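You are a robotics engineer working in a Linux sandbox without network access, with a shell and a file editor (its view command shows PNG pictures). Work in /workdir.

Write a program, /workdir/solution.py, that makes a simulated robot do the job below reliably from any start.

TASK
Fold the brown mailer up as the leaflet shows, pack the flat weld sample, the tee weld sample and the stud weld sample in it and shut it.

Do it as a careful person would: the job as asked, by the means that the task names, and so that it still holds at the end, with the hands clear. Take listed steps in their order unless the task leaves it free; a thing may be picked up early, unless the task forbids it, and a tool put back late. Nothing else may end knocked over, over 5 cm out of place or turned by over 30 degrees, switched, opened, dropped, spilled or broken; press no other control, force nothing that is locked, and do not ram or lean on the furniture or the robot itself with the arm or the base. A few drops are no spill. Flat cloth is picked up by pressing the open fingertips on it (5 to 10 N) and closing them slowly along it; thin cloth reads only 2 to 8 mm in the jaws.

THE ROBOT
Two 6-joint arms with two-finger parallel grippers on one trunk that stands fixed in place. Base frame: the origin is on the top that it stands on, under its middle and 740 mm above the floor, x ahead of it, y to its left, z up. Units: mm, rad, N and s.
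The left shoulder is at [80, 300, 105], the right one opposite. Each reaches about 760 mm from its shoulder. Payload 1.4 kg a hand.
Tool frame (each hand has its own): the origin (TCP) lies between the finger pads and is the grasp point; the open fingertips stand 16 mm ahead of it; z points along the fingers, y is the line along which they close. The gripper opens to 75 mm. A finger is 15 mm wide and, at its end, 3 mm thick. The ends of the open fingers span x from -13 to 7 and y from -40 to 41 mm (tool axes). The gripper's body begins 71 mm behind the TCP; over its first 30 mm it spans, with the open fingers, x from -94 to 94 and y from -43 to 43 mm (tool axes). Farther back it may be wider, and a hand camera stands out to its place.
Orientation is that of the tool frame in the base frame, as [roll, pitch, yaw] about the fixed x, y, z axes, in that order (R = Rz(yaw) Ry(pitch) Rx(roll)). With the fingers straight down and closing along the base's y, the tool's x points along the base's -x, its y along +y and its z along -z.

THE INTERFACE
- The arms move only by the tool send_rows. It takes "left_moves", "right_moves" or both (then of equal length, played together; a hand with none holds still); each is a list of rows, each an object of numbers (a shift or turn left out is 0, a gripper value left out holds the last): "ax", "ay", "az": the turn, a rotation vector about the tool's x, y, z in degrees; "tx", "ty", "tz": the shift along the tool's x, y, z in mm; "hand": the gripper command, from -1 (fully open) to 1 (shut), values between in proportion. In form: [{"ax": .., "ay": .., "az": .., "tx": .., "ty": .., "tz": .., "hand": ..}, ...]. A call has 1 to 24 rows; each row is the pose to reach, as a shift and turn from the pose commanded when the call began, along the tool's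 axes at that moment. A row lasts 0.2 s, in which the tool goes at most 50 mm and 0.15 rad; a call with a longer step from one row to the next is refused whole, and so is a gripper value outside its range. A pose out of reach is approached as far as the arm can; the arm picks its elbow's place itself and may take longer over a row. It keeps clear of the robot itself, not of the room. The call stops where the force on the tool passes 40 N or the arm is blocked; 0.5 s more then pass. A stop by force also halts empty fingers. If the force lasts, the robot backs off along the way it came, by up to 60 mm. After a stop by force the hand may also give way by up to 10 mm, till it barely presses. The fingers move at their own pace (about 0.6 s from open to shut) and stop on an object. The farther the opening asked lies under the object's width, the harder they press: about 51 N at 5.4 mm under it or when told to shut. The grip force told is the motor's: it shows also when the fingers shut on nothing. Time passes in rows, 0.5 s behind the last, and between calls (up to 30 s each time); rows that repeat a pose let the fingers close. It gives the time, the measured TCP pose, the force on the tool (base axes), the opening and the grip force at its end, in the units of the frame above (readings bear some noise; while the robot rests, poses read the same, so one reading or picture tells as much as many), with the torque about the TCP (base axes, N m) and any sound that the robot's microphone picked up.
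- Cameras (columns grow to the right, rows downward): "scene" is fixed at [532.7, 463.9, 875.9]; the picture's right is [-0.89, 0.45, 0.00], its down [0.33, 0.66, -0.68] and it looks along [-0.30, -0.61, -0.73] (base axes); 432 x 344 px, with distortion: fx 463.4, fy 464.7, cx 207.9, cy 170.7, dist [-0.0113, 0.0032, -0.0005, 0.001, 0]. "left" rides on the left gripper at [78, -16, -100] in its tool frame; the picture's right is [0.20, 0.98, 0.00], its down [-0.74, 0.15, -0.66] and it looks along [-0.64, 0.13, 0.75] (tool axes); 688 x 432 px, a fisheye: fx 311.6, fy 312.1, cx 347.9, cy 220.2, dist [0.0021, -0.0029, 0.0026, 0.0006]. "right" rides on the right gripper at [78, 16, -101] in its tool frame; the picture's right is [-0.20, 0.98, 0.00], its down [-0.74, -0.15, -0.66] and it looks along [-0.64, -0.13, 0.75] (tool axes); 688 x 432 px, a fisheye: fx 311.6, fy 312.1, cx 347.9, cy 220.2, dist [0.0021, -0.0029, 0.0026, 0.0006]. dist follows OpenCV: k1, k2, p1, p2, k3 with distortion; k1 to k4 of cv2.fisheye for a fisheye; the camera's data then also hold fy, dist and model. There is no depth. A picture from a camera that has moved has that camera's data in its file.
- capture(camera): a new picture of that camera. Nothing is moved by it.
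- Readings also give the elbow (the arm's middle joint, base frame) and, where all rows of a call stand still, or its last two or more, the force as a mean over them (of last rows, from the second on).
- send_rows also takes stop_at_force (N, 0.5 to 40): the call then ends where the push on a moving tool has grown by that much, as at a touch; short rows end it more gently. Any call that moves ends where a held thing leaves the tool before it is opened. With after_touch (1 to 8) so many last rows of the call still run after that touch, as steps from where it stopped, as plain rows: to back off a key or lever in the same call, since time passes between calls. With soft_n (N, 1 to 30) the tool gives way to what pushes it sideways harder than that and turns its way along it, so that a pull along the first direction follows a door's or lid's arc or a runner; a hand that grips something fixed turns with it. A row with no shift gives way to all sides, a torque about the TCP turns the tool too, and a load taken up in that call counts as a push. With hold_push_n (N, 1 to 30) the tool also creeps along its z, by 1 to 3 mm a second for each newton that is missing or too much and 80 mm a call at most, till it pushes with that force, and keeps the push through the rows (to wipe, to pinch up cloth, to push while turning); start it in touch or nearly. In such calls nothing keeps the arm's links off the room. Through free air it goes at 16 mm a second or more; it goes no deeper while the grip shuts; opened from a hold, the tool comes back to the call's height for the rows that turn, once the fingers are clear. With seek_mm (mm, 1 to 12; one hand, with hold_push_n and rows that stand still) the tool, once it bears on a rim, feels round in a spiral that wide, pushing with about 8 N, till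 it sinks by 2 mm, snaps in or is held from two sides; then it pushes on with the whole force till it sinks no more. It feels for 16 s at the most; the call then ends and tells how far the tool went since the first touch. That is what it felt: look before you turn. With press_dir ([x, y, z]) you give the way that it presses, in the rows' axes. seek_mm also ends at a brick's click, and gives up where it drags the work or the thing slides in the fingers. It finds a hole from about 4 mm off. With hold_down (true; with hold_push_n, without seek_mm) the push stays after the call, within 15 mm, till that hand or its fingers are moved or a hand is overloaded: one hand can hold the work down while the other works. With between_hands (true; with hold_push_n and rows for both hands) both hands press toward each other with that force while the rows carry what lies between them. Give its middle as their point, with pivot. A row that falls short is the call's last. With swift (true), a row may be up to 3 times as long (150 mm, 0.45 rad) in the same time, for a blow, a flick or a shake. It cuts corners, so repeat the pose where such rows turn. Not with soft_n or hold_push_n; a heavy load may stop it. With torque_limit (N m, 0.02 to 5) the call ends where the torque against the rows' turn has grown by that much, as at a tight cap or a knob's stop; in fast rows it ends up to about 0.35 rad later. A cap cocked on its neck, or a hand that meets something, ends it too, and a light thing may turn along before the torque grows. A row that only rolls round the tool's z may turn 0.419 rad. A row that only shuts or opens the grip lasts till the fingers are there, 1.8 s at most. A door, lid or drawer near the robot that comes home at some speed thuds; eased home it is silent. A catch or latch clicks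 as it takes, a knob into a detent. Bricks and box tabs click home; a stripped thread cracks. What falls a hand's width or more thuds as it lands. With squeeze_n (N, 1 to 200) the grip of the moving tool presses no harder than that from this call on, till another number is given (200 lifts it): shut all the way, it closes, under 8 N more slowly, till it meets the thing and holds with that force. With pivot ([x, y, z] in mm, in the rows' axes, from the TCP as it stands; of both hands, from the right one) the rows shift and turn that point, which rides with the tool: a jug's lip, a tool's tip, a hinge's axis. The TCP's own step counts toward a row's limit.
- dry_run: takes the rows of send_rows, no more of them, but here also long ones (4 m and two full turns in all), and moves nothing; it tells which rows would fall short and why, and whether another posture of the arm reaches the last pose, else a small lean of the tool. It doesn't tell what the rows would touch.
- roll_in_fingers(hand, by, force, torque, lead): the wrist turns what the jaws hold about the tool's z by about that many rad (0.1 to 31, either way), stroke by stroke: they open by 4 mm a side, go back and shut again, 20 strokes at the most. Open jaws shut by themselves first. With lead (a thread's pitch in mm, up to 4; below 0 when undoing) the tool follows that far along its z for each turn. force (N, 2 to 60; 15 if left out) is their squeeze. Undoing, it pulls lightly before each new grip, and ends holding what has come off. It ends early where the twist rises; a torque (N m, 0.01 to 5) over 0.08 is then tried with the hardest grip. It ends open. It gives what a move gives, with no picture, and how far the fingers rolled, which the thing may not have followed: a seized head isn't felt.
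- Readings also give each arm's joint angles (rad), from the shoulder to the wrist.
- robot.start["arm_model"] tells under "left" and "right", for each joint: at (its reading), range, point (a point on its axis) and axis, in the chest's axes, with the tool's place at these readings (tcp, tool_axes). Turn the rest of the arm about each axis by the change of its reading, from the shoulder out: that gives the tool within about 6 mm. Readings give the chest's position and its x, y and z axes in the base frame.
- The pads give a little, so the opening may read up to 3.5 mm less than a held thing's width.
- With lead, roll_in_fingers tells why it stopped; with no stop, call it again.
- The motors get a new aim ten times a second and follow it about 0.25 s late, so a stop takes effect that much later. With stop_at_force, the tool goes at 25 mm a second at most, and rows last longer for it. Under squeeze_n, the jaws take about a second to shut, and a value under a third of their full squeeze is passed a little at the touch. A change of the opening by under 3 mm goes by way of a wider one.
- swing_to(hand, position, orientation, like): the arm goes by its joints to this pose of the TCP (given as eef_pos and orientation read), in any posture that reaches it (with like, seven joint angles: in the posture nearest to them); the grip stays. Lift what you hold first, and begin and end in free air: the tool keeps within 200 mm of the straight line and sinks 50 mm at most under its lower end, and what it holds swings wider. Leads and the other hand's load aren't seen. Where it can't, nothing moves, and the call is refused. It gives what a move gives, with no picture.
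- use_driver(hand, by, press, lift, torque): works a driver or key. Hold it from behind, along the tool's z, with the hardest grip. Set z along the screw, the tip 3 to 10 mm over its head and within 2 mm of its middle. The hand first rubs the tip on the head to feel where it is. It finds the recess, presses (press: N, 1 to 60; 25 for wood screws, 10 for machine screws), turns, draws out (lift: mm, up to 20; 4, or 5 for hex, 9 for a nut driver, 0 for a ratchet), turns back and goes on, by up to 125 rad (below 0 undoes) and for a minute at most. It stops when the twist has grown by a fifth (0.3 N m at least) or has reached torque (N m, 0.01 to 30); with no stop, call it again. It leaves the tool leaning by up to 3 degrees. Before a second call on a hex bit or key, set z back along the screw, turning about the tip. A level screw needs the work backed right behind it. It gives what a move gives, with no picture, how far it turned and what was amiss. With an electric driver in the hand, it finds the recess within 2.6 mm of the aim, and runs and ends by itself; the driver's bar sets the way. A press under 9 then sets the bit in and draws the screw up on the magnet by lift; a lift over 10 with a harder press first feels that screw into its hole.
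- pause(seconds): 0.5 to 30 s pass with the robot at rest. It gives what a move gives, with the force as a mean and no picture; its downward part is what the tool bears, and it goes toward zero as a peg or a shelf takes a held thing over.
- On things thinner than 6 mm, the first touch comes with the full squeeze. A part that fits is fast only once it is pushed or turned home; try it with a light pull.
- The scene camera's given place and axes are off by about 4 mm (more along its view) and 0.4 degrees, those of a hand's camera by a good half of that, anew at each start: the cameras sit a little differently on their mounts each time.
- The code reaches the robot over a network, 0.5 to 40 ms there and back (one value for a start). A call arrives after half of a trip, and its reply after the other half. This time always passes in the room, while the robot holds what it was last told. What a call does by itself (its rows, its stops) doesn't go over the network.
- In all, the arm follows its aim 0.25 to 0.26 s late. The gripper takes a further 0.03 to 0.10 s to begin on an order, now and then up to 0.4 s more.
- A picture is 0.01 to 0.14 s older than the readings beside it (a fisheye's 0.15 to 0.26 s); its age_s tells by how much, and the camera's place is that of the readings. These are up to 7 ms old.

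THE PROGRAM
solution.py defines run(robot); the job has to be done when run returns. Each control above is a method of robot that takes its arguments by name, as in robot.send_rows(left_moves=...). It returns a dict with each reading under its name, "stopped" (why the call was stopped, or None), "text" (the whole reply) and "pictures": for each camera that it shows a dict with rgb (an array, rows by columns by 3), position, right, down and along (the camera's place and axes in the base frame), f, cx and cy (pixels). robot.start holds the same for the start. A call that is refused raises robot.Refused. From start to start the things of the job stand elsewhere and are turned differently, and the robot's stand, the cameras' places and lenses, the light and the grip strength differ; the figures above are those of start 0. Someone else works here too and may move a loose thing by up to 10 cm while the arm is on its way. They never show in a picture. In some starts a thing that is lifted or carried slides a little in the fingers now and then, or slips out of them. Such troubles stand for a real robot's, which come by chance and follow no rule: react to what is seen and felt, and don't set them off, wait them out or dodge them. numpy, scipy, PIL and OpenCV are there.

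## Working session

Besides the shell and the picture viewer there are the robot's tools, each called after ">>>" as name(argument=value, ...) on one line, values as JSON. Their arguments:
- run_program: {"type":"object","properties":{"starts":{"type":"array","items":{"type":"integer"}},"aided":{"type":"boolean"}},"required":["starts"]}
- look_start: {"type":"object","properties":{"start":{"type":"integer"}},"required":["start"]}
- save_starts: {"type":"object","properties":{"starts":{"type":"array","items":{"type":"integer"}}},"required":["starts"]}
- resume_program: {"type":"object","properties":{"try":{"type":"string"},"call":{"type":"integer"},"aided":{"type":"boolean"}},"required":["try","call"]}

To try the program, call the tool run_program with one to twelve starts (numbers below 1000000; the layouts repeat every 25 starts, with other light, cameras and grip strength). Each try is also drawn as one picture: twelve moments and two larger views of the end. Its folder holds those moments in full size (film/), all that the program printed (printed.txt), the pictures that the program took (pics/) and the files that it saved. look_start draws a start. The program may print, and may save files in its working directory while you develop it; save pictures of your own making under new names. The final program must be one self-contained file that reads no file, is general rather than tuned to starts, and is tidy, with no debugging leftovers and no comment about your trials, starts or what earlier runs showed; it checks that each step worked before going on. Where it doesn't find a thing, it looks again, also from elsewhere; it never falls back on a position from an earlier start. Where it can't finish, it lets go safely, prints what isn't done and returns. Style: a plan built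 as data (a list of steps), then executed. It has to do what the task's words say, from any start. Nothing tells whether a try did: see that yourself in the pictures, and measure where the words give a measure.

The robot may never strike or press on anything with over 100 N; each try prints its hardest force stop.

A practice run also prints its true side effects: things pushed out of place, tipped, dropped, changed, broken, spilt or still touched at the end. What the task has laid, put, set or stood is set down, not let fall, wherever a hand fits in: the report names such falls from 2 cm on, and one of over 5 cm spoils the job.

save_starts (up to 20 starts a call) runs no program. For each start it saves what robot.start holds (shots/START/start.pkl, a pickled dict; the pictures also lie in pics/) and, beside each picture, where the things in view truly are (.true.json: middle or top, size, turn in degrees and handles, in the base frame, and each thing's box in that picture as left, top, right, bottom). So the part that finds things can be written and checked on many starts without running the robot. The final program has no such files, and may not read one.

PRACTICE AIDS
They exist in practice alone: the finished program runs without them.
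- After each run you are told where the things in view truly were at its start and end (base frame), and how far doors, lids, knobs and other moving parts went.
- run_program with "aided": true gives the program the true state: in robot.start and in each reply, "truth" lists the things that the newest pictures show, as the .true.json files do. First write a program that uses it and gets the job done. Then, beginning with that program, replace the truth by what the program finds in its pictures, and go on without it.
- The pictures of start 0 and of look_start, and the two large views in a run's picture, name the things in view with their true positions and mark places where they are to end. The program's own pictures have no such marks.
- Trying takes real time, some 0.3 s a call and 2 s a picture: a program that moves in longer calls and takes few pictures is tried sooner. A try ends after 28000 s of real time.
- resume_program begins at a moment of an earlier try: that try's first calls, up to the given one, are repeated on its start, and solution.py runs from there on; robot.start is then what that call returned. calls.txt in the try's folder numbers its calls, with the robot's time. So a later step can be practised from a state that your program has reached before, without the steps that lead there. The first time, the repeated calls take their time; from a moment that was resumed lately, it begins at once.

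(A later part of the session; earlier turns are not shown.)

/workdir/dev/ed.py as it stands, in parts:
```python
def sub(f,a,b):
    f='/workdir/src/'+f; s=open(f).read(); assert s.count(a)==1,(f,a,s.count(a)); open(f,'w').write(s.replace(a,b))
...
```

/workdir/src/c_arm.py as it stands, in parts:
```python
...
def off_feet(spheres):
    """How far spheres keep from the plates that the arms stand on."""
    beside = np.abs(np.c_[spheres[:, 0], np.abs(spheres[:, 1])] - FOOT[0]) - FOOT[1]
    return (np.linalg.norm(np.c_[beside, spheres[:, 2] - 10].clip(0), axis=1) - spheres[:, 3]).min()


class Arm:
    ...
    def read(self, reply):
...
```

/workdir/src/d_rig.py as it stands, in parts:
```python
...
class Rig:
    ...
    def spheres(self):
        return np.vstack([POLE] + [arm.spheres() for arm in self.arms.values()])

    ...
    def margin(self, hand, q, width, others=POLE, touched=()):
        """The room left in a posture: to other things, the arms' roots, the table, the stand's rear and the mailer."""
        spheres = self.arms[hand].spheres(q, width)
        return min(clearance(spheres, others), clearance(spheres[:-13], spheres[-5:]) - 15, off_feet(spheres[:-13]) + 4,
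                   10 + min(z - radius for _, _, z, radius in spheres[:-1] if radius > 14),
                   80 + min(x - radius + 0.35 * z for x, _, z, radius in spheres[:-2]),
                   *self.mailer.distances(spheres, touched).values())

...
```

```bash
cd /workdir; sed -n 1,330p src/g_job.py
```

```text
# ---------------------------------------------------------------- folding

# Places (x, y, turn) at which both arms reach the mailer for each part of the work.
FOR_FLAPS, FOR_FIRST_SIDE, FOR_SECOND_SIDE = (270, 0, 90), (268, -20, 232), (268, -30, 303)
FOR_PACKING, FOR_TUCK, FOR_LID = (268, 0, 270), (264, -170, 270), (240, 0, 290)
# The (angle, spread) of a side's outer wall, top and inner wall after they have been let go.
SPRUNG, LOOSE = ((52, 4.1), (48, 3), (66, 8)), ((88, 2), (62, 3), (72, 6))
ROLLED, SEATED = ((90, 1), (80, 2), (100, 2)), ((90, 1), (91, 2), (88, 2))
# The lid after it has been let go: sprung open, shut, or ajar with the tuck flap inside.
LID_CASES = [{"lid": lid, "tuck": tuck, "back": back} for lid, tuck, back in (
    ((40, 9), (74, 5.5), (86, 3)), ((89, 2), (88, 2), (90, 1)), ((70, 3), (98, 2), (90, 1)))]
# (how far the arm is swung outward, how far the hand is turned outward)
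LOOKOUTS = (0, 90), (0, -90), (45, 70), (80, 0), (-45, -70), (60, -45), (0, 0), (-45, 45), (-80, 0)
# name: (creases, length, how far inside the crease the card is pinned, where along it that may be, the hand's lean)
FLAPS = {"front": (["front"], 61, 11, (25, -25, 50, -50), 0)}
for side, sign in (("+", 1), ("-", -1)):
    FLAPS |= {"back ear" + side: (["back ear" + side], 48, 12, (-5 * sign, -sign), 0),
              "inner" + side: (["top" + side, "inner" + side], 59.3, 2, [32 * sign], -16 * sign)}


def astride(crease, at, tilt, width, inside):
    """The inner fingertip on the parent panel by a crease, the jaws spanning the flap, tilted over it."""
    return crease @ shift(-inside, at, CARD / 2) @ fold(tilt) @ pose((width / 2, 0, 0), -UP, ALONG)


def clasp(crease, at, angle, radius):
    """The jaws about a flap, pointing at its crease."""
    return crease @ shift(0, at, 0) @ fold(angle) @ pose((radius, 0, 0), (-1, 0, 0), ALONG)


def path(here, goal):
    """Frames on the way from one place on the table to another."""
    way = np.r_[np.subtract(goal, here)[:2], wrap(goal[2] - here[2])]
    return [planar(*(here + way * part)) for part in np.linspace(0, 1, 7)]


def lookout(arm, bearing, roll):
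    """A pose high over the table, with the arm swung and the hand turned by these angles."""
    ahead = apply(turn(UP, bearing), AHEAD)
    return pose(arm.foot + 260 * ahead + 160 * UP, 0.2 * ahead - UP, -apply(turn(UP, roll), ahead))


def on_ridge(mailer, side, outer, top, inner, tilt):
    """The closed fingertips flat on the crease above a side's inner wall, the hand tilted outward."""
    sign = int(side + "1")
    wall = mailer.but({"outer" + side: outer, "top" + side: top, "inner" + side: inner}).flap("inner" + side)
    out, _, up = (mailer.crease("outer" + side) @ fold(-tilt) @ turn((1, 0, 0), 5 * sign))[:3, :3].T
    return pose(apply(wall, (6.5, -8 * sign, -CARD / 2)) + 5.5 * out, -up, -out)


def on_side(side):
    """The closed fingertips on top of a rolled side, in the mailer's frame."""
    out = int(side + "1") * AHEAD
    return pose(82 * out + (0, -8, 63), 0.03 * out - UP, -out)


def over_side(mailer, side, outer, bend, depth=34):
    """The jaws over a side whose two walls are bent against each other, leaning clear of the lid; and their opening."""
    wall = mailer.but({"outer" + side: outer, "top" + side: bend / 2, "inner" + side: bend / 2}).flap("inner" + side)
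    tilt = 90 - max(bend, 90) / 2
    out, _, up = (mailer.crease("outer" + side) @ fold(-tilt))[:3, :3].T
    finger, width = apply(wall, (depth, (depth / 2 - 23) * int(side + "1"), -CARD / 2)), 9 + 2 * depth * sind(tilt)
    return pose(finger + out * width / 2, -up, -mailer.frame[:3, 1]) @ turn(ALONG, -33), width


def curl(crease, angle, radius, lean, facing, behind):
    """One fingertip pushes a flap round, the other is some way behind its parent panel; and the jaws' opening."""
    x, _, z = apply(fold(angle), (radius, 0, -CARD / 2))
    pad = z - np.clip((90 - angle) / 10, 0, 3)
    width = max(pad, 10) + CARD + behind
    point = (x + 5.5 * abs(sind(lean)), 0, pad - width / 2)
    return crease @ pose(point, (-cosd(lean), sind(lean), 0), facing * np.sign(lean) * ALONG), width


def on_lid(mailer, sign, back, lid, slant, radius, width, behind=0):
    """The rear fingertip on the lid's back, which it meets at a slant, the hand leaning aside; and the jaws' opening."""
    frame = mailer.but({"back": back, "lid": lid}).flap("lid") @ shift(radius, 0, -CARD / 2) @ fold(-slant)
    return frame @ pose((2.7, -20 * sign, width / 2 - behind), (-cosd(30), sign * sind(30), 0), sign * ALONG), width


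def over_lid(mailer, sign, back, lid, slant, tuck=121):
    """The jaws astride the lid's front crease, the front fingertip holding the tuck flap at an angle."""
    reach, behind = 33 - slant / 9, np.interp(tuck, (95, 112), (15, 0))
    up, _, front = apply(fold(slant + tuck), (reach, 0, -CARD / 2)) - apply(fold(slant), (0, 0, -CARD / 2))
    drop = -up / cosd(slant)
    return on_lid(mailer, sign, back, lid, slant, LID - drop, front + drop * sind(slant) + behind, behind)


class Job:
    def __init__(self, robot):
        self.rig = Rig(robot)
        self.eyes = Eyes(self.rig)
        self.eyes.state[PART["place"]] = 300, 0, 0
        self.lookouts = [(hand, bearing * out, roll * out) for bearing, roll in LOOKOUTS
                         for hand, out in zip(HANDS, (1, -1))]
        self.picked_at, self.last_seen, self.barred = None, {}, set()

    @property
    def mailer(self):
        return self.eyes.mailer

    def see(self, hand):
        """Looks at the mailer from where a hand stands, else from farther back and with the fixed camera."""
        rig, eyes, here = self.rig, self.eyes, self.rig.arms[hand].goal
        if eyes.look(hand):
            return
        rig.move(hand, [here @ shift(z=-45)], push=rig.push[hand], rest=1)
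        eyes.disturb(8, 4)
        eyes.loosen([name for name, angle in self.mailer.angles.items() if angle > 10 or name == "lid"], 4.1)
        if not (eyes.look(hand) or eyes.look("scene") and eyes.look(hand)):
            raise Trouble("the mailer isn't where it was")

    def approach(self, hand, where, width=None, blind=False, **options):
        """Goes to a pose near the mailer and looks, until the pose that follows from the look is at hand."""
        rig = self.rig
        for _ in range(3):
            rig.travel(hand, where(), width, **options)
            (self.eyes.look if blind else self.see)(hand)
            mm, degrees = apart(rig.arms[hand].goal, where())
            if mm < 25 and degrees < 12:
                return
        rig.travel(hand, where(), width, **options)

    def visit(self, hand, tip):
        """Takes a hand with shut jaws to a pose high over the table."""
        self.rig.make_way(hand, [tip])
        self.rig.travel(hand, tip, 6, over=150)
        return hand

    def look_around(self):
        """Takes the hands to one place after another from which they see the table. Yields the hand each time."""
        for _ in list(self.lookouts):
            hand, bearing, roll = self.lookouts.pop(0)
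            self.lookouts.append((hand, bearing, roll))
            tip = lookout(self.rig.arms[hand], bearing, roll)
            if self.rig.room(hand, [tip], ()) > 8:
                yield self.visit(hand, tip)

    def look_near(self, place):
        """Takes the hands to where they see most of the table around a place. Yields the hand each time."""
        rig, start, options = self.rig, self.rig.robot.start, []
        points = apply(planar(*place), [(r * cosd(a), r * sind(a), 10) for r in (40, 110) for a in range(0, 360, 20)])
        for hand, arm in rig.arms.items():
            view = View(start["pictures"][hand])
            mount = inverse(Arm(start, hand).tcp @ FINGERTIP) @ view.given
            for tip in (lookout(arm, bearing, roll) for bearing in range(-120, 121, 20) for roll in (0, 90, -90)):
                if distance(tip[:2, 3], place) < 330 and rig.room(hand, [tip], ()) > 8:
                    camera, blockers = tip @ mount, np.vstack([POLE, arm.spheres(arm.readings_for(tip)[0], 6)])
                    pixels = view.pixels(apply(inverse(camera), points))
                    shown = (np.abs(pixels - view.middle) < (260, 190)).all(1) & ~shadowed(blockers, camera[:3, 3], points)
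                    options.append((shown / np.linalg.norm(points - camera[:3, 3], axis=1) ** 2, hand, tip))
        wanted = np.ones(len(points))
        for _ in options[:4]:
            shown, hand, tip = options.pop(np.argmax([option[0] @ wanted for option in options]))
            wanted[shown > 0] /= 5
            yield self.visit(hand, tip)

    def find_mailer(self):
        eyes = self.eyes
        for hand in HANDS:
            eyes.see_fingers(View(self.rig.robot.start["pictures"][hand]), hand)
        cameras = chain(["scene"], (camera for hand in self.look_around() for camera in ("scene", hand)))
        if not any(eyes.locate(eyes.take(camera), camera, 480, 180) for camera in cameras):
            raise Trouble("the mailer isn't to be seen")
        eyes.tell_arms()

    def circle(self, hand):
        """Looks at the mailer from one side after another. Yields each time whether it was recognised."""
        rig, foot = self.rig, self.rig.arms[hand].foot
        for roll, tilt, back in ((0, 8, 70), (80, 12, 60), (0, 35, 200), (-80, 12, 60)):
            aim = apply(self.mailer.frame, (0, 40, 0))
            ahead = unit(aim - foot)
            facing = apply(turn(UP, roll), ahead)
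            away = aim - back * facing - foot
            reaches = sorted(range(220, 500, 40), key=lambda reach: abs(reach - np.linalg.norm(away)))
            tips = (pose(foot + unit(away) * reach + 130 * UP, ahead * sind(lean) - UP * cosd(lean), -facing)
                    for reach in reaches for lean in (tilt, tilt + 12))
            tip = next((tip for tip in tips if rig.room(hand, [tip], (), 75) > 12), None)
            if tip is not None:
                rig.make_way(hand, [tip])
                rig.travel(hand, tip, 75, over=120)
                yield self.eyes.look(hand)

    def survey(self, hand):
        """Looks at the mailer from several sides, which shows how far the arm's readings are off."""
        for seen in self.circle(hand):
            if seen:
                self.eyes.note_table()
        if self.eyes.unaimed(hand):
            raise Trouble("the %s hand's camera doesn't show the mailer" % hand)

    def let_go(self, hand):
        """Ends a hand's push and its grip, and draws it back and up."""
        rig, arm = self.rig, self.rig.arms[hand]
        if len(arm.load):
            rig.travel(hand, shift(z=12) @ self.picked_at, over=48)
            rig.move(hand, [self.picked_at], mm=4, rest=2)
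            arm.load = POLE[:0]
        if arm.gripping:
            rig.move(hand, [arm.goal])
            rig.grip(hand, arm.width + 24)
            rig.move(hand, [arm.goal @ shift(z=-55)])
        rig.rise(hand, OVER)
        self.eyes.disturb(2, 1)

    def recover(self, creases):
        """Lets go and looks at the mailer anew, taking little for granted about these creases."""
        for hand in sorted(HANDS, key=lambda hand: self.rig.push[hand].any()):
            self.let_go(hand)
        self.eyes.disturb(8, 4)
        self.eyes.loosen(creases, 18)
        self.eyes.look("scene")
        for hand in HANDS:
            any(self.circle(hand))

    def stand_clear(self):
        """Takes both hands away from the work."""
        for hand in sorted(HANDS, key=lambda hand: self.rig.push[hand].any()):
            self.let_go(hand)
        for hand, arm in self.rig.arms.items():
            self.rig.travel(hand, arm.aside(10), 75, over=150)

    def drag(self, goal, slack=12):
        """Takes the mailer to a place by its front wall, unless it is there. Gives whether it did."""
        for attempt in range(4):
            here = self.mailer.place
            way = np.r_[np.subtract(goal, here)[:2], wrap(goal[2] - here[2])]
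            if max(np.hypot(*way[:2]), 3 * abs(way[2])) < (max(slack, 24) if attempt else slack):
                return attempt > 0
            hand = self.take_by_front(here + way / 2 if abs(way[2]) > 115 else goal)
            self.rig.grip(hand, 50)
            self.rig.rise(hand, 90)
            self.see(hand)
        raise Trouble("the mailer doesn't follow the hand")

    def take_by_front(self, goal, hands=HANDS, spots=(25, -25, 48, -48)):
        """Grips the front wall and takes the mailer to a place. Gives the hand, which holds on."""
        rig, places = self.rig, path(self.mailer.place, goal)
        holds = {at: clasp(CREASE["front"], at, 90, 38) for at in spots}
        hand, at, flip = rig.choose({at: [place @ hold for place in places] for at, hold in holds.items()}, hands)
        rig.make_way(hand, [place @ holds[at] @ flip for place in places], self.swept(places))
        self.approach(hand, lambda: shift(z=50) @ self.mailer.frame @ holds[at] @ flip, 60)
        places = path(self.mailer.place, goal)
        radius = self.grab(hand, self.mailer.crease("front") @ shift(y=at), flip, self.mailer.angles["front"], 61)
        if not 1 < rig.arms[hand].width < 4.5:
            raise Trouble("the %s hand has missed the front wall" % hand)
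        hold = clasp(CREASE["front"], at, 90, radius) @ flip
        before = rig.arms[hand].tip()
        rig.move(hand, [shift(z=2) @ place @ hold for place in places[1:]] + [places[-1] @ hold], mm=22, degrees=5,
                 rest=1)
        self.eyes.carried(rig.arms[hand].tip() @ inverse(before))
        self.eyes.tell_arms()
        return hand

    def hold_front(self, hand, goal):
        """Takes the mailer to a place by its front wall and holds it down there."""
        self.take_by_front(goal, [hand], [48 * self.rig.arms[hand].side])
        self.rig.move(hand, [self.rig.arms[hand].tip()], push=-14 * UP, rest=1)

    def raise_flap(self, name, wanted, place=None, hands=HANDS):
        """Prises a flat flap up with one hand and creases it, so that it stands by itself."""
        rig, (names, length, inside, spots, lean) = self.rig, FLAPS[name]
        ends, hand = (151, 143, 132, 120) if wanted > 32 else (90,), None

        def bent():
            return sum(self.mailer.angles[n] for n in names)

        for attempt in range(8):
            if bent() > wanted:
                return
            if place and self.drag(place, 22) or not hand:
                crease = self.mailer.crease(name)
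                ways = {(at, end): [tip @ turn(ALONG, lean) for tip in (
                    astride(crease, at, -3, 75, inside), astride(crease, at, 46, 55, inside),
                    clasp(crease, at, 90, length - 20), clasp(crease, at, end, length - 20))]
                    for end in ends if end > wanted + 55 for at in spots}
                hand, (at, end), flip = rig.choose(ways, hands, names)
                rig.make_way(hand, [tip @ flip for tip in ways[at, end]])
                flip = turn(ALONG, lean) @ flip
                self.approach(hand, lambda: shift(z=70) @ astride(self.mailer.crease(name), at, 0, 75, 10) @ flip, 75)
            crease = self.mailer.but(dict.fromkeys(names, 0)).crease(name) @ shift(y=at)
            if bent() < 32:
                guess = self.prise(hand, crease, flip, bent(), length, inside)
                self.eyes.loosen(names[:-1], 3)
            else:
                guess = self.overfold(hand, crease, flip, bent(), length, end)
            self.eyes.expect(name, guess, 8 if guess < 60 else 14)
            if name == "front" and guess > 70:
                for ear in ("front ear+", "front ear-"):
                    self.eyes.expect(ear, -12, 5)
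            self.eyes.disturb(5, 1.5)
            rig.move(hand, [shift(z=45 + 0.5 * guess) @ astride(crease, 0, 0, 75, 5) @ flip], 75)
            self.see(hand)
        raise Trouble("the %s doesn't stay up" % name)

    def prise(self, hand, crease, flip, angle, length, inside):
        """One finger pins the card by the crease and the other lifts the flap's edge. Gives the likely set."""
        rig, arm, down = self.rig, self.rig.arms[hand], -19 * UP
        reach = length * cosd(angle)
        inside = min(inside, 69.5 - reach)
        opening = min(75, reach + inside + 7)

        def at(tilt, width):
            return astride(crease, 0, tilt, width, inside) @ flip

        rig.move(hand, [shift(z=10 + length * sind(angle)) @ at(-3, opening)], opening, rest=1)
        rig.settle(hand)
        rig.move(hand, [shift(z=3) @ at(-3, opening)], mm=8)
        rig.move(hand, [at(-3, opening)], push=down, mm=4, rest=1)
        shut = reach - 18
        rig.grip(hand, shut, 14 if angle < 12 else 10)
        for tilt in (20, 33, 46) if angle < 12 else (25, 46):
            rig.move(hand, [at(tilt, arm.width)], push=down, degrees=3)
            if arm.width < shut + 4:
                break
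        else:
            rig.wait(6)
        rig.move(hand, [arm.goal], push=0.4 * down)
        widths = np.linspace(arm.width, 75, int((75 - arm.width) / 4) + 2)[1:]
        rig.move(hand, [at(tilt, width) for width in widths], widths, push=0.4 * down, rest=1, squeeze_n=200)
        rig.move(hand, [shift(z=15) @ at(tilt, 75)])
        return 0.6 * (angle + tilt) - 3

    def grab(self, hand, crease, flip, angle, length):
        """Closes the rising jaws on a slanting flap's end, which stands it up. Gives the radius of the grip."""
        rig, arm, angle = self.rig, self.rig.arms[hand], min(angle, 88)

        def at(slant, overlap):
            tip = length * sind(slant) - overlap
```

```bash
cd /workdir; sed -n 330,610p src/g_job.py; cat /tmp/g5.py
```

```text
            tip = length * sind(slant) - overlap
            middle = (tip * cosd(slant) / sind(slant) + length * cosd(slant)) / 2
            return crease @ pose((middle, 0, tip), -UP, ALONG) @ flip

        height = max(4, length * sind(angle) - 22)
        slants = np.linspace(angle, 90, 60)
        spans = 2.5 + (length * sind(slants) - height) * cosd(slants) / sind(slants)
        overlap = length * sind(angle) - height
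        rig.move(hand, [shift(z=overlap + 8) @ at(angle, overlap), at(angle, overlap)],
                 np.clip(spans[0] + 24, 42, 75), rest=1)
        width = rig.grip(hand, max(0, spans[0] - 9), 9)
        slant = slants[np.abs(spans - width).argmin()]
        overlap = min(26, length * sind(slant) - height)
        widths = np.linspace(max(width, 3), 3, int(width / 3.5) + 2)[1:]
        tips = [at(np.degrees(np.arctan2(overlap, width - 3)), overlap) for width in widths]
        rig.move(hand, tips, np.maximum(widths - 5, 0), mm=8, squeeze_n=16)
        for _ in range(3):
            if not 3.4 < rig.grip(hand, 0) < 12:
                break
            rig.move(hand, [shift(z=3) @ arm.goal], rest=1)
            overlap -= 3
        return length - overlap

    def overfold(self, hand, crease, flip, angle, length, end):
        """Folds a flap far over between the jaws and holds it till its crease has set. Gives the likely set."""
        rig = self.rig
        radius = self.grab(hand, crease, flip, angle, length)
        caught = 1.2 < rig.arms[hand].width < 3.9
        if caught:
            arc = [clasp(crease, 0, a, radius) @ flip for a in np.linspace(90, end, 5)]
            rig.move(hand, arc[1:], degrees=5.1)
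            rig.wait(14)
            rig.move(hand, arc[-2::-1], degrees=7.7)
        rig.grip(hand, 50)
        rig.rise(hand, length + 15)
        return 0.58 * end if caught else angle + 5

    def pin(self, hand, side):
        """Holds the mailer down with a hand's closed fingertips on a flat side."""
        rig, out = self.rig, int(side + "1") * AHEAD
        spot = pose(128 * out + (0, 20, CARD + 2), -UP * cosd(28) - out * sind(28), out)
        rig.rise(other(hand), OVER)
        rig.make_way(hand, [self.mailer.frame @ spot])
        self.approach(hand, lambda: shift(z=90) @ self.mailer.frame @ spot, 0)
        rig.move(hand, [shift(z=14) @ self.mailer.frame @ spot], rest=1)
        rig.settle(hand)
        rig.move(hand, [shift(z=3) @ self.mailer.frame @ spot], mm=8)
        rig.move(hand, [self.mailer.frame @ spot], push=-22 * UP, mm=4, rest=1)

    def take_hold(self, hand, hold, width, name, thickness=CARD, **options):
        """Comes in along the fingers and grips a panel, at a pose that is worked out anew after a look."""
        rig = self.rig
        rig.make_way(hand, [hold()])
        self.approach(hand, lambda: hold() @ shift(z=-60), width, **options)
        rig.move(hand, [hold() @ shift(z=-32)], rest=1)
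        rig.settle(hand)
        rig.move(hand, [hold()], mm=16, rest=1)
        if not -2 < rig.grip(hand, 0) - thickness < 3:
            raise Trouble("the %s hand has missed the %s" % (hand, name))

    def ear_hold(self, wall, side, lean, facing, angles):
        """The jaws about an ear, leaning away from its wall."""
        mailer = self.mailer.but(angles)
        ear, up = mailer.flap(wall + " ear" + side), mailer.flap(wall)[:3, 0]
        out = ear[:3, 0]
        point = ear[:3, 3] + (27 * out if wall == "back" else 31 * out + 9 * up)
        return pose(point, -up * cosd(lean) - out * sind(lean), facing * out)

    def fold_ear(self, hand, side):
        """Grips a front ear from above and turns it in far enough to stay square to its wall."""
        rig, name = self.rig, "front ear" + side

        def hold(angle=None):
            return self.ear_hold("front", side, 22, 1, {name: max(0, self.mailer.angles[name]) if angle is None else angle})

        if self.mailer.angles[name] > 76:
            return
        self.drag(FOR_FLAPS, 20)
        self.pin(other(hand), OPPOSITE[side])
        self.take_hold(hand, hold, 50, name)
        rig.move(hand, [hold(angle) for angle in np.linspace(max(0, self.mailer.angles[name]), 153, 10)[1:]], degrees=7.7)
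        rig.wait(14)
        rig.move(hand, [hold(angle) for angle in np.linspace(153, 92, 5)[1:]], degrees=7.7, rest=1)
        rig.grip(hand, 24)
        self.eyes.expect(name, 88, 12)
        self.eyes.loosen(["front"], 2)
        rig.rise(hand, 110)
        self.let_go(other(hand))
        self.see(hand)
        if self.mailer.angles[name] < 76:
            raise Trouble("the %s doesn't stay in" % name)

    def bear_down(self, hand, side, tip, force):
        """Holds the mailer down by a grip at one side, with a twist that keeps the other side on the table."""
        twisted = turn(self.mailer.frame[:3, 1], -3 * int(side + "1"), tip[:3, 3]) @ tip
        self.rig.move(hand, [twisted], push=-force * UP, rest=1)

    def hold_back(self, hand, side):
        """Stands the back wall up by an ear and holds the mailer down with it."""
        rig, name = self.rig, "back ear" + side

        def hold(*angles):
            return self.ear_hold("back", side, 45, 1, dict(zip(("back", name), angles)))

        rig.make_way(hand, [hold(angle, 88) for angle in (0, 45, 90)])
        self.take_hold(hand, hold, 40, name)
        rig.move(hand, [hold(angle, 88) for angle in np.linspace(self.mailer.angles["back"], 88, 8)[1:]], push=-6 * UP,
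                 degrees=5)
        self.bear_down(hand, side, hold(87, 76), 16)
        self.eyes.expect("back", 87, 3)
        self.eyes.expect(name, 77, 3)
        self.eyes.disturb(4, 3)
        self.eyes.tell_arms()

    def side_at(self, side, outer, inner):
        """The inner wall's frame, for the outer wall's angle and the fold between the two."""
        return self.mailer.but({"outer" + side: outer, "top" + side: 0, "inner" + side: inner}).flap("inner" + side)

    def hoist(self, hand, side):
        """Grips a side's raised edge and stands the outer wall against the ears."""
        rig, name, at = self.rig, "inner" + side, -10 * int(side + "1")
        flip = turn(UP, 180 * (side == "+")) @ turn(ALONG, -28)
        names, length = FLAPS[name][:2]
        self.approach(hand, lambda: shift(z=80) @ astride(self.mailer.crease("top" + side), at, 0, 75, 0) @ flip, 75)
        rig.settle(hand)
        angle = sum(self.mailer.angles[n] for n in names)
        crease = self.mailer.but(dict.fromkeys(names, 0)).crease(name) @ shift(y=at)
        grip = clasp(np.eye(4), at, 0, self.grab(hand, crease, flip, angle, length)) @ flip
        if not 1.2 < rig.arms[hand].width < 3.9:
            raise Trouble("the %s hand has missed the side" % hand)
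        rig.move(hand, [self.side_at(side, a, 90 - 1.08 * a) @ grip for a in (15, 30, 50, 65, 78)],
                 push=-2 * crease[:3, 0], mm=12)
        rig.wait(6)
        rig.move(hand, [self.side_at(side, a, 90 - 1.08 * a) @ grip for a in (63, 48)], mm=15)
        self.eyes.expect("outer" + side, 43)
        self.eyes.expect(name, 36, 7)
        self.eyes.disturb(2, 2)
        rig.grip(hand, 50)
        rig.move(hand, [rig.arms[hand].goal @ shift(z=-50)])

    def press_ridge(self, hand, side):
        """Pushes a side upright with the closed fingertips and bears down on it, which folds its narrow top."""
        rig, mailer = self.rig, self.mailer
        out = mailer.crease("outer" + side)[:3, 0]
        outer, bent, inner = (mailer.angles[name + side] for name in ("outer", "top", "inner"))
        raising = [on_ridge(mailer, side, a, bent, min(inner, 52 - bent), 38) for a in np.linspace(outer, 90, 5)]
        rig.travel(hand, shift(*(22 * out)) @ raising[0], 0, over=135)
        rig.settle(hand)
        rig.move(hand, raising, mm=10, rest=1)
        rig.settle(hand)
        for top, tilt, down, inward in ((2, 30, 6, 2), (7, 24, 12, 5), (25, 20, 17, 7), (45, 16, 19, 7),
                                        (65, 12, 20, 5), (80, 8, 22, 4), (86, 4, 24, 3)):
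            tip = on_ridge(mailer, side, 90, max(top, bent), 90 - tilt - max(top, bent), tilt)
            rig.move(hand, [tip], push=-inward * out - down * UP, degrees=4, rest=1)
        rig.wait(8)
        rig.move(hand, [shift(z=10) @ tip, shift(*(30 * out + 60 * UP)) @ tip])
        self.eyes.expect("outer" + side, 52, 5)
        self.eyes.loosen(["back ear" + side, "front ear" + side], 3)
        self.eyes.expect("top" + side, 50, 4.1)
        self.eyes.loosen(["inner" + side], 4)
        self.eyes.disturb(2, 1)

    def expect_side(self, side, *cases):
        self.eyes.expect_either(*(dict(zip(("outer" + side, "top" + side, "inner" + side), case)) for case in cases))

    def stroke(self, hand, squeeze):
        """Slides the lightly shut jaws down a side, which draws its inner wall down. Gives whether its walls have met."""
        rig, arm = self.rig, self.rig.arms[hand]
        if rig.grip(hand, 0, squeeze) < 11.5:
            rig.move(hand, [shift(z=-6) @ arm.goal], push=-21 * UP, mm=2, rest=2)
        met = rig.grip(hand, 0) < 14
        rig.wait(4 if met else 0.5)
        rig.move(hand, [arm.tip()])
        rig.grip(hand, arm.width + 6)
        return met

    def roll_in(self, hand, side):
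        """Closes the jaws over a side, which rolls its inner wall in, and lets them slide down till its tab clicks."""
        rig, mailer, arm = self.rig, self.mailer, self.rig.arms[hand]
        out = mailer.crease("outer" + side)[:3, 0]
        outer, bend = mailer.angles["outer" + side], mailer.angles["top" + side] + mailer.angles["inner" + side]

        def close(bends, depths):
            ways = [over_side(mailer, side, 90, *values) for values in np.broadcast(bends, depths)]
            rig.move(hand, *zip(*ways), mm=10, rest=1)

        lifting = [over_side(mailer, side, *angles) for angles in np.linspace((outer, min(bend, 90)), (89, 92), 3)]
        rig.travel(hand, shift(*(12 * out + 15 * UP)) @ lifting[0][0], lifting[0][1], over=135)
        rig.settle(hand)
        rig.move(hand, *zip(*lifting), mm=10, rest=1)
        close((100, 110, 120), (35, 41, 47))
        met, depth = False, 50
        for squeeze in (7, 10, 7, 12, 7, 10):
            if not met:
                close([134], depth)
                rig.settle(hand)
                close((143, 151, 158, 165, 170), np.linspace(depth, 50, 7)[1:-1])
            close([174], 50)
            met, depth = self.stroke(hand, squeeze), 57
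            if "click" in rig.sounds:
                break
        close((172, 150, 130), (50, 45, 34))
        rig.move(hand, [arm.goal @ shift(z=-65)])
        if "click" in rig.sounds:
            self.expect_side(side, ROLLED)
        else:
            rig.travel(hand, shift(z=45) @ mailer.frame @ on_side(side), 60, over=110)
            self.expect_side(side, SPRUNG, LOOSE, ROLLED)
        for wall in ("back", "front"):
            self.eyes.expect(wall + " ear" + side, 90, 2)
        self.eyes.disturb(3, 2)

    def hold_side(self, hand, side, goal):
        """Takes the mailer to a place by a rolled side and holds it down there."""
        rig, arm = self.rig, self.rig.arms[hand]
        self.take_hold(hand, lambda: over_side(self.mailer, side, 90, 180, 42)[0], 34, "side", 3 * CARD, over=110)
        places = path(self.mailer.place, goal)
        hold = inverse(places[0]) @ arm.goal
        rig.make_way(hand, [place @ hold for place in places], self.swept(places))
        before = arm.tip()
        rig.move(hand, [shift(z=1.5) @ place @ hold for place in places], mm=22, degrees=5, rest=1)
        self.eyes.carried(arm.tip() @ inverse(before), 3, 1.5)
        self.eyes.tell_arms()
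        self.bear_down(hand, side, places[-1] @ hold, 14)

    def seat(self, hand, side):
        """Bears down on a rolled side with the closed fingertips, so that its tab goes into the slot."""
        rig, spot = self.rig, self.mailer.frame @ on_side(side)
        rig.make_way(hand, [spot])
        rig.travel(hand, shift(z=20) @ spot, 0, over=110)
        rig.settle(hand)
        rig.move(hand, [shift(z=4) @ spot], mm=8)
        for force in (10, 18, 26):
            rig.move(hand, [spot], push=-force * UP, mm=2, rest=2)
        rig.rise(hand, 108, 60)
        self.expect_side(side, *[SEATED] if "click" in rig.sounds else [SPRUNG, LOOSE, SEATED])

    def rolled(self, side):
        return self.mailer.angles["outer" + side] > 84 and self.mailer.angles["inner" + side] > 85

    def fold_side(self, hand, side):
        """Stands a side up against the ears, rolls its inner wall in and presses it down till its tab clicks."""
        rig, holder = self.rig, other(hand)
        rig.sounds.clear()
        if self.rolled(OPPOSITE[side]):
            self.hold_side(holder, OPPOSITE[side], FOR_SECOND_SIDE)
        elif not self.rolled(side):
            self.drag(FOR_FIRST_SIDE)
            self.hold_back(holder, OPPOSITE[side])
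        stage = None
        for _ in range(10):
            flat, pressed, seating = self.mailer.angles["outer" + side] < 30, stage == self.press_ridge, self.rolled(side)
            stage = self.seat if seating else self.hoist if flat else self.roll_in if pressed else self.press_ridge
            try:
                stage(hand, side)
                self.see(hand)
            except Trouble as trouble:
                print("Working at a side: %s." % trouble)
                self.let_go(hand)
            if seating and self.rolled(side):
                break
        else:
            raise Trouble("the side doesn't stay rolled in")
        if "click" not in rig.sounds:
            print("The %s hand heard no click from its side's tab." % hand)
        self.let_go(holder)
        self.eyes.expect("back", 83, 3)
        self.see(hand)

    def swept(self, places):
        """The points that the mailer's tall parts pass, as spheres."""
        tall = apply(inverse(self.mailer.frame), [point for point in outline(self.mailer) if point[2] > 40])[::4]
        return np.vstack([np.c_[apply(place, tall), np.zeros(len(tall))] for place in places])
exec(open('/workdir/dev/ol.py').read())
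for run,call,name,pl,old in (('063_start3',85,'stud',(-35,221,152),(-3,135,159)),('063_start24',50,'flat',(99,177,-7),(149,211,2)),('063_start24',78,'flat',(95,191,-7),(99,177,0))):
    job=jobat(run,call); job.eyes.sightings[name]=[(1,pl)]; t=time.time()
    print(run,pl,[job.best_grasp(h,name) for h in HANDS], time.time()-t)
    job.visit=lambda h,tip:(h,tip[:3,3].round(),tip[:3,0].round(1)); t=time.time()
    print(list(job.look_near(old)),time.time()-t)
```

```bash
cd /workdir; python3 - <<'E'
exec(open('dev/ed.py').read())
sub('d_rig.py','off_feet(spheres[:-13]) + 4,','off_feet(spheres[:-13]) - 3,')
sub('g_job.py','for bearing in range(-120, 121, 20) for roll','for bearing in range(-100, 101, 20) for roll')
E
dev/mk2 < /tmp/e1.py; python3 /tmp/g5.py; (dev/fake2 15 > /tmp/f15.txt 2>&1 &) ; dev/fake2 24 > /tmp/f24.txt 2>&1; sleep 3; tail -n 2 /tmp/f15.txt /tmp/f24.txt; grep -i -E "trying|trouble|error" /tmp/f15.txt /tmp/f24.txt
```

```text
063_start3 (-35, 221, 152) [(np.float64(102.80615343067825), (12, 0, 180, 0)), (np.float64(357.7176051258408), (38, 8, 180, 0))] 0.5912549495697021
[('left', array([190.,  75., 160.]), array([ 0.9,  0.5, -0. ])), ('left', array([105.,  44., 160.]), array([-1. , -0.2, -0. ])), ('right', array([105., -44., 160.]), array([-0.2, -1. , -0.2])), ('left', array([259., 133., 160.]), array([0.6, 0.8, 0. ]))] 0.09881210327148438
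063_start24 (99, 177, -7) [(np.float64(60.191223260065954), (0, -8, 180, 28)), (np.float64(50.73410196408807), (0, -8, 180, 28))] 0.5699622631072998
[('left', array([190.,  75., 160.]), array([-0.9, -0.5,  0. ])), ('left', array([259., 133., 160.]), array([0.6, 0.8, 0. ])), ('left', array([320., 300., 160.]), array([-0.,  1., -0.])), ('right', array([190., -75., 160.]), array([-0.5, -0.8, -0.2]))] 0.12834882736206055
063_start24 (95, 191, -7) [(np.float64(83.7644600417957), (0, -28, 180, 0)), (np.float64(66.31444943055382), (0, -8, 180, 28))] 0.9156448841094971
[('left', array([105.,  44., 160.]), array([-1. , -0.2, -0. ])), ('left', array([259., 133., 160.]), array([0.6, 0.8, 0. ])), ('right', array([190., -75., 160.]), array([-0.5, -0.8, -0.2])), ('right', array([105., -44., 160.]), array([-0.2, -1. , -0.2]))] 0.11011576652526855
==> /tmp/f15.txt <==

==> /tmp/f24.txt <==
626 22 shut the lid t=1165 pics=76 {'gap': 90, 'pole': 87, 'table': 60, 'short': 0}
631 23 take the hands away t=1171 pics=76 {'gap': 290, 'pole': 169, 'table': 121, 'short': 0}
```

```bash
cd /workdir; sleep 8; tail -n 2 /tmp/f15.txt; grep -i -E "trying|trouble|error" /tmp/f15.txt; rm -rf /tmp/src_064; cp -r src /tmp/src_064; cat src/i_shut.py
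```

```text
580 22 shut the lid t=1090 pics=76 {'gap': 90, 'pole': 86, 'table': 60, 'short': 0}
585 23 take the hands away t=1096 pics=76 {'gap': 290, 'pole': 169, 'table': 121, 'short': 0}

    def fold_tuck(self, hand, side):
        """Grips the upright tuck flap from the side and rolls it over till its crease has set."""
        rig, sign = self.rig, -int(side + "1")

        def hold(angle=None):
            mailer = self.mailer.but({} if angle is None else {"tuck": angle, "lid": -angle / 20})
            return mailer.flap("tuck") @ pose((36, 54 * sign, 0), (-sind(12), -sign * cosd(12), 0), np.array([-1.0, 0, 0]))

        if self.mailer.angles["tuck"] > 62:
            return
        self.drag(FOR_TUCK)
        self.take_hold(hand, hold, 50, "tuck flap", blind=True)
        rig.move(hand, [hold(angle) for angle in np.linspace(self.mailer.angles["tuck"], 140, 8)[1:]], degrees=7.7)
        rig.wait(14)
        if not rig.arms[hand].gripping:
            raise Trouble("the tuck flap has slipped from the %s hand" % hand)
        rig.move(hand, [hold(angle) for angle in np.linspace(140, 84, 4)[1:]], degrees=7.7, rest=1)
        rig.grip(hand, 30)
        rig.move(hand, [hold(84) @ shift(z=-70)])
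        self.eyes.expect("tuck", 77)
        self.eyes.loosen(["lid"], 5)
        self.eyes.disturb(10, 3)
        self.eyes.look("scene")

    def fold_wing(self, hand, side):
        """Folds a wing in, far enough for it to pass inside the side wall."""
        if self.mailer.angles["wing" + side] > 80:
            return
        self.hold_front(other(hand), FOR_PACKING)
        for _ in range(3):
            self.curl_wing(hand, side)
            if self.mailer.angles["wing" + side] > 80:
                break
        self.let_go(other(hand))
        if self.mailer.angles["wing" + side] < 80:
            raise Trouble("the wing doesn't stay in")

    def curl_wing(self, hand, side):
        """Curls a wing far round between the jaws and holds it till its crease has set. The lid gives way to that."""
        rig, name, sign = self.rig, "wing" + side, int(side + "1")
        first = min(self.mailer.angles[name], 80) - 16

        def at(angle, given=1):
            given *= np.interp(angle, (45, 90), (1, 0.35))
            crease = between(self.mailer.crease(name), self.mailer.but({"back": 91, "lid": 5}).crease(name), given)
            return curl(crease @ shift(y=-13 * sign), angle, np.interp(angle, (50, 90), (38, 33)), -38 * sign, -1,
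                        np.interp(angle, (120, 147), (22, 0)))

        rig.make_way(hand, [at(angle)[0] for angle in (0, 90, 146)])
        self.approach(hand, lambda: at(first, 0)[0] @ shift(z=-50), at(first)[1], over=130)
        rig.move(hand, [at(first, 0)[0] @ shift(z=-36)], rest=1)
        rig.settle(hand)
        rig.move(hand, [at(first, 0)[0]], mm=15)
        for angles in ((0, 10, 20), (32, 44, 56), (68, 80, 90, 100)):
            if angles[0] > first:
                push = 3.5 * self.mailer.but({name: angles[-1]}).flap(name)[:3, 2]
                rig.move(hand, *zip(*map(at, angles)), push=push, mm=10, rest=1)
        rig.move(hand, *zip(*map(at, (112, 124, 136, 147, 154, 160))), mm=10, rest=1)
        rig.wait(14)
        rig.move(hand, *zip(*map(at, (130, 110, 90, 70))), mm=12)
        rig.move(hand, [at(70)[0] @ shift(z=-60)])
        self.eyes.expect_either({name: (92, 2.5)}, {name: (15, 6)})
        self.eyes.loosen(["lid", "back"], 4.1)
        self.eyes.disturb(4, 2)
        self.see(hand)

    def lower_lid(self, hand, sign):
        """Curls the tuck flap over and swings the lid down with it between the jaws, till the flap is inside."""
        rig = self.rig

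        def curling():
            back, lid, tuck = (self.mailer.angles[name] for name in ("back", "lid", "tuck"))
            return [over_lid(self.mailer, sign, back, lid, min(0, back + lid - 90), angle)
                    for angle in np.linspace(min(tuck, 100) - 9, 121, 6)]

        rig.make_way(hand, [curling()[0][0], over_lid(self.mailer, sign, 90, 73, 28)[0]])
        self.approach(hand, lambda: curling()[0][0] @ shift(z=-40), curling()[0][1], over=curling()[0][0][2, 3] + 25)
        rig.settle(hand)
        rig.move(hand, *zip(*curling()), mm=12, rest=1)
        mailer, back, lid = self.mailer, self.mailer.angles["back"], self.mailer.angles["lid"]
        self.eyes.expect_either(*LID_CASES)
        stops = [(back, lid, min(0, back + lid - 90)), (90, np.clip(lid + 12, 28, 60), 28), (90, max(52, lid + 14), 28),
                 (90, 73, 28)]
        for first, last in zip(stops, stops[1:]):
            rig.move(hand, *zip(*(over_lid(mailer, sign, *values) for values in np.linspace(first, last, 5)[1:])),
                     push=-3 * UP, mm=10, degrees=4, rest=1)
            rig.settle(hand, 3)
        upright = zip(np.linspace(36, 70, 5), np.linspace(72, 78, 5), (32, 34, 38, 44, 52))
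        rig.move(hand, *zip(*(on_lid(mailer, sign, 90, 70, *values) for values in upright)), push=-4 * UP, degrees=5, rest=1)
        rig.settle(hand, 3)

    def press_lid(self, hand, sign):
        """Presses the lid home with a fingertip that stands over it, and holds it till its crease has set."""
        rig, mailer = self.rig, self.mailer
        rig.move(hand, *zip(*(on_lid(mailer, sign, 90, lid, lid, 76, 64) for lid in (78, 84, 90))), push=-7 * UP, mm=6,
                 rest=1)
        rig.move(hand, [rig.arms[hand].goal], push=-12 * UP, rest=1)
        rig.wait(20)
        rig.rise(hand, 165)
        self.eyes.expect_either(*LID_CASES)
        self.eyes.disturb(4, 2)
        self.see(hand)

    def shut(self, hand, side):
        """Shuts the lid with the wings and the tuck flap inside."""
        rig, sign = self.rig, int(side + "1")
        if self.mailer.angles["lid"] < 15:
            self.drag(FOR_LID, 18)
        if self.mailer.angles["lid"] < 62:
            self.lower_lid(hand, sign)
            self.press_lid(hand, sign)
        for _ in range(2):
            if 62 < self.mailer.angles["lid"] < 80:
                rig.travel(hand, shift(z=15) @ on_lid(self.mailer, sign, 90, 73, 73, 76, 64)[0], 64, over=130)
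                rig.settle(hand)
                self.press_lid(hand, sign)
        if self.mailer.angles["lid"] < 62:
            raise Trouble("the lid has sprung open")
```

>>> run_program(starts=[2,3,9,13,24,15,16,19,20,21,23,7], aided=true)

```text
start 2: the program ran to its end; ended at 1956 s after 1132 calls; force stops 0; side effects: none; picture: runs/064_start2/film.png
truly, at the start (base frame, mm): brown mailer middle [173.0, -106.0, 2.0], turned 110.0 degrees; flat weld sample middle [211.0, 122.0, 9.0], turned 7.0 degrees; brown mailer inside top [169.0, -107.0, 3.0], turned 110.0 degrees; tee weld sample middle [225.0, 212.0, 9.0], turned -174.0 degrees; stud weld sample middle [87.0, 85.0, 13.0], turned 52.0 degrees; brown mailer left inner wall middle [236.0, -281.0, 2.0], turned to -0.0 degrees (shut 90.0, open 0.0); brown mailer left front ear middle [285.0, -179.0, 2.0], turned to -0.0 degrees (shut 90.0, open 0.0); brown mailer left wall top middle [225.0, -250.0, 2.0], turned to -0.0 degrees (shut 90.0, open 0.0); brown mailer left outer wall middle [213.0, -218.0, 2.0], turned to -0.0 degrees (shut 90.0, open 0.0); brown mailer front wall middle [249.0, -78.0, 2.0], turned to -0.0 degrees (shut 90.0, open 0.0); brown mailer left back ear middle [134.0, -235.0, 2.0], turned to 0.0 degrees (shut 90.0, open 0.0); brown mailer right front ear middle [212.0, 23.0, 2.0], turned to -0.0 degrees (shut 90.0, open 0.0); brown mailer back wall middle [95.0, -134.0, 2.0], turned to 0.0 degrees (shut 90.0, open 0.0); brown mailer left lid wing middle [54.0, -255.0, 2.0], turned to 0.0 degrees (shut 90.0, open 0.0); brown mailer right inner wall middle [109.0, 69.0, 2.0], turned to -0.0 degrees (shut 90.0, open 0.0); brown mailer right outer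 wall middle [132.0, 6.0, 2.0], turned to -0.0 degrees (shut 90.0, open 0.0)
truly, at the end (base frame, mm): brown mailer middle [272.0, 27.0, 1.0], turned -45.0 degrees; tee weld sample middle [285.0, -15.0, 12.0], turned 37.0 degrees; stud weld sample middle [244.0, 36.0, 13.0], turned -58.0 degrees; brown mailer left back ear middle [234.0, 110.0, 33.0], turned to 89.4 degrees (shut 90.0, open 0.0); brown mailer left lid wing middle [224.0, 89.0, 87.0], turned to 87.4 degrees (shut 90.0, open 0.0); brown mailer left wall top middle [211.0, 87.0, 63.0], turned to 88.3 degrees (shut 90.0, open 0.0); brown mailer left outer wall middle [209.0, 89.0, 32.0], turned to 89.5 degrees (shut 90.0, open 0.0); brown mailer back wall middle [311.0, 66.0, 32.0], turned to 83.1 degrees (shut 90.0, open 0.0); brown mailer lid middle [291.0, 47.0, 101.0], turned to 45.2 degrees (shut 90.0, open 0.0); brown mailer right front ear middle [309.0, -56.0, 33.0], turned to 89.4 degrees (shut 90.0, open 0.0); brown mailer right outer wall middle [334.0, -36.0, 32.0], turned to 89.5 degrees (shut 90.0, open 0.0); brown mailer left front ear middle [188.0, 64.0, 33.0], turned to 89.4 degrees (shut 90.0, open 0.0); brown mailer right inner wall middle [329.0, -31.0, 33.0], turned to 91.1 degrees (shut 90.0, open 0.0); brown mailer tuck flap middle [252.0, 7.0, 130.0], turned to 74.5 degrees (shut 90.0, open 0.0); brown mailer front wall middle [233.0, -12.0, 31.0], turned to 83.5 degrees (shut 90.0, open 0.0)
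truly, parts that move: brown mailer left inner wall turns from 90 (shut) to 0 (open) degrees: -0 at the start, -0.1 to 110.6 on the way, 91.1 at the end; brown mailer left front ear turns from 90 (shut) to 0 (open) degrees: -0 at the start, -27.8 to 152.9 on the way, 89.4 at the end; brown mailer left wall top turns from 90 (shut) to 0 (open) degrees: -0 at the start, -2.2 to 94.8 on the way, 88.3 at the end; brown mailer left outer wall turns from 90 (shut) to 0 (open) degrees: -0 at the start, -6 to 90.9 on the way, 89.5 at the end; brown mailer front wall turns from 90 (shut) to 0 (open) degrees: -0 at the start, -0 to 148 on the way, 83.5 at the end; brown mailer left back ear turns from 90 (shut) to 0 (open) degrees: 0 at the start, 0 to 150.8 on the way, 89.4 at the end; brown mailer right front ear turns from 90 (shut) to 0 (open) degrees: -0 at the start, -27.8 to 151.9 on the way, 89.4 at the end; brown mailer back wall turns from 90 (shut) to 0 (open) degrees: 0 at the start, -0.2 to 91.3 on the way, 83.1 at the end

start 3: the program ran to its end; ended at 1689 s after 954 calls; force stops 0; side effects: none; picture: runs/064_start3/film.png
truly, at the start (base frame, mm): brown mailer middle [223.0, -50.0, 2.0], turned 75.0 degrees; flat weld sample middle [326.0, 233.0, 9.0], turned 83.0 degrees; brown mailer inside top [219.0, -49.0, 3.0], turned 75.0 degrees; tee weld sample middle [134.0, 122.0, 9.0], turned -169.0 degrees; stud weld sample middle [-3.0, 135.0, 11.0], turned 159.0 degrees; brown mailer left front ear middle [274.0, -174.0, 2.0], turned to -0.0 degrees (shut 90.0, open 0.0); brown mailer right inner wall middle [271.0, 130.0, 2.0], turned to -0.0 degrees (shut 90.0, open 0.0); brown mailer right wall top middle [262.0, 98.0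, 2.0], turned to -0.0 degrees (shut 90.0, open 0.0); brown mailer left inner wall middle [176.0, -229.0, 2.0], turned to -0.0 degrees (shut 90.0, open 0.0); brown mailer left wall top middle [184.0, -198.0, 2.0], turned to -0.0 degrees (shut 90.0, open 0.0); brown mailer left outer wall middle [193.0, -165.0, 2.0], turned to -0.0 degrees (shut 90.0, open 0.0); brown mailer front wall middle [302.0, -71.0, 2.0], turned to 0.0 degrees (shut 90.0, open 0.0); brown mailer right front ear middle [328.0, 34.0, 2.0], turned to -0.0 degrees (shut 90.0, open 0.0); brown mailer right outer wall middle [253.0, 65.0, 2.0], turned to -0.0 degrees (shut 90.0, open 0.0); brown mailer right back ear middle [173.0, 75.0, 2.0], turned to 0.0 degrees (shut 90.0, open 0.0); brown mailer left back ear middle [118.0, -133.0, 2.0], turned to 0.0 degrees (shut 90.0, open 0.0)
truly, at the end (base frame, mm): brown mailer middle [277.0, 16.0, 1.0], turned -58.0 degrees; flat weld sample middle [293.0, 40.0, 12.0], turned 120.0 degrees; stud weld sample middle [248.0, 30.0, 13.0], turned -59.0 degrees; brown mailer left wall top middle [232.0, 89.0, 62.0], turned to 90.6 degrees (shut 90.0, open 0.0); brown mailer left lid wing middle [242.0, 84.0, 44.0], turned to 94.6 degrees (shut 90.0, open 0.0); brown mailer left outer wall middle [230.0, 91.0, 32.0], turned to 89.5 degrees (shut 90.0, open 0.0); brown mailer right wall top middle [322.0, -56.0, 62.0], turned to 90.9 degrees (shut 90.0, open 0.0); brown mailer right outer wall middle [324.0, -59.0, 32.0], turned to 89.5 degrees (shut 90.0, open 0.0); brown mailer right inner wall middle [320.0, -53.0, 33.0], turned to 88.4 degrees (shut 90.0, open 0.0); brown mailer back wall middle [323.0, 45.0, 32.0], turned to 83.8 degrees (shut 90.0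, open 0.0); brown mailer lid middle [284.0, 21.0, 66.0], turned to 91.9 degrees (shut 90.0, open 0.0); brown mailer tuck flap middle [239.0, -7.0, 43.0], turned to 86.9 degrees (shut 90.0, open 0.0); brown mailer front wall middle [234.0, -11.0, 32.0], turned to 91.2 degrees (shut 90.0, open 0.0)
truly, parts that move: brown mailer left front ear turns from 90 (shut) to 0 (open) degrees: -0 at the start, -27.8 to 152.6 on the way, 89.4 at the end; brown mailer right inner wall turns from 90 (shut) to 0 (open) degrees: -0 at the start, -0 to 109.4 on the way, 88.4 at the end; brown mailer right wall top turns from 90 (shut) to 0 (open) degrees: -0 at the start, -2.3 to 93.1 on the way, 90.9 at the end; brown mailer left inner wall turns from 90 (shut) to 0 (open) degrees: -0 at the start, -0 to 108.8 on the way, 88.7 at the end; brown mailer left wall top turns from 90 (shut) to 0 (open) degrees: -0 at the start, -2.4 to 94.2 on the way, 90.6 at the end; brown mailer left outer wall turns from 90 (shut) to 0 (open) degrees: -0 at the start, -0.3 to 90.5 on the way, 89.5 at the end; brown mailer front wall turns from 90 (shut) to 0 (open) degrees: 0 at the start, 0 to 148.3 on the way, 91.2 at the end; brown mailer right front ear turns from 90 (shut) to 0 (open) degrees: -0 at the start, -27.8 to 152.2 on the way, 89.5 at the end

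start 9: the program ran to its end; ended at 1964 s after 1211 calls; force stops 0; side effects: none; picture: runs/064_start9/film.png
truly, at the start (base frame, mm): brown mailer middle [243.0, -164.0, 2.0], turned -3.0 degrees; flat weld sample middle [37.0, 149.0, 9.0], turned -155.0 degrees; brown mailer inside top [243.0, -160.0, 3.0], turned -3.0 degrees; tee weld sample middle [329.0, 241.0, 9.0], turned 5.0 degrees; stud weld sample middle [361.0, 51.0, 11.0], turned 167.0 degrees; brown mailer right front ear middle [347.0, -249.0, 2.0], turned to -0.0 degrees (shut 90.0, open 0.0); brown mailer right wall top middle [396.0, -171.0, 2.0], turned to -0.0 degrees (shut 90.0, open 0.0); brown mailer right inner wall middle [429.0, -172.0, 2.0], turned to -0.0 degrees (shut 90.0, open 0.0); brown mailer right outer wall middle [362.0, -169.0, 2.0], turned to -0.0 degrees (shut 90.0, open 0.0); brown mailer front wall middle [239.0, -245.0, 2.0], turned to 0.0 degrees (shut 90.0, open 0.0); brown mailer right back ear middle [354.0, -88.0, 2.0], turned to 0.0 degrees (shut 90.0, open 0.0); brown mailer back wall middle [247.0, -82.0, 2.0], turned to -0.0 degrees (shut 90.0, open 0.0); brown mailer tuck flap middle [254.0, 75.0, 2.0], turned to -0.0 degrees (shut 90.0, open 0.0); brown mailer left front ear middle [132.0, -239.0, 2.0], turned to -0.0 degrees (shut 90.0, open 0.0); brown mailer right lid wing middle [350.0, -6.0, 2.0], turned to 0.0 degrees (shut 90.0, open 0.0); brown mailer left outer wall middle [124.0, -158.0, 2.0], turned to -0.0 degrees (shut 90.0, open 0.0)
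truly, at the end (base frame, mm): brown mailer middle [272.0, 3.0, 1.0], turned -89.0 degrees; flat weld sample middle [301.0, 15.0, 12.0], turned -89.0 degrees; brown mailer inside top [276.0, 3.0, 3.0], turned -89.0 degrees; tee weld sample middle [255.0, 44.0, 12.0], turned 180.0 degrees; stud weld sample middle [237.0, 295.0, 29.0], turned 100.0 degrees; brown mailer left lid wing middle [333.0, 102.0, 112.0], turned to 0.9 degrees (shut 90.0, open 0.0); brown mailer right lid wing middle [335.0, -96.0, 112.0], turned to 0.1 degrees (shut 90.0, open 0.0); brown mailer left wall top middle [271.0, 88.0, 62.0], turned to 92.3 degrees (shut 90.0, open 0.0); brown mailer right wall top middle [273.0, -83.0, 62.0], turned to 92.9 degrees (shut 90.0, open 0.0); brown mailer left outer wall middle [271.0, 91.0, 32.0], turned to 89.5 degrees (shut 90.0, open 0.0); brown mailer right back ear middle [305.0, -82.0, 33.0], turned to 89.4 degrees (shut 90.0, open 0.0); brown mailer right outer wall middle [273.0, -86.0, 32.0], turned to 89.5 degrees (shut 90.0, open 0.0); brown mailer right inner wall middle [273.0, -79.0, 32.0], turned to 86.4 degrees (shut 90.0, open 0.0); brown mailer tuck flap middle [342.0, 3.0, 188.0], turned to -0.0 degrees (shut 90.0, open 0.0); brown mailer lid middle [334.0, 3.0, 112.0], turned to -0.0 degrees (shut 90.0, open 0.0); brown mailer back wall middle [327.0, 3.0, 32.0], turned to 84.4 degrees (shut 90.0, open 0.0)
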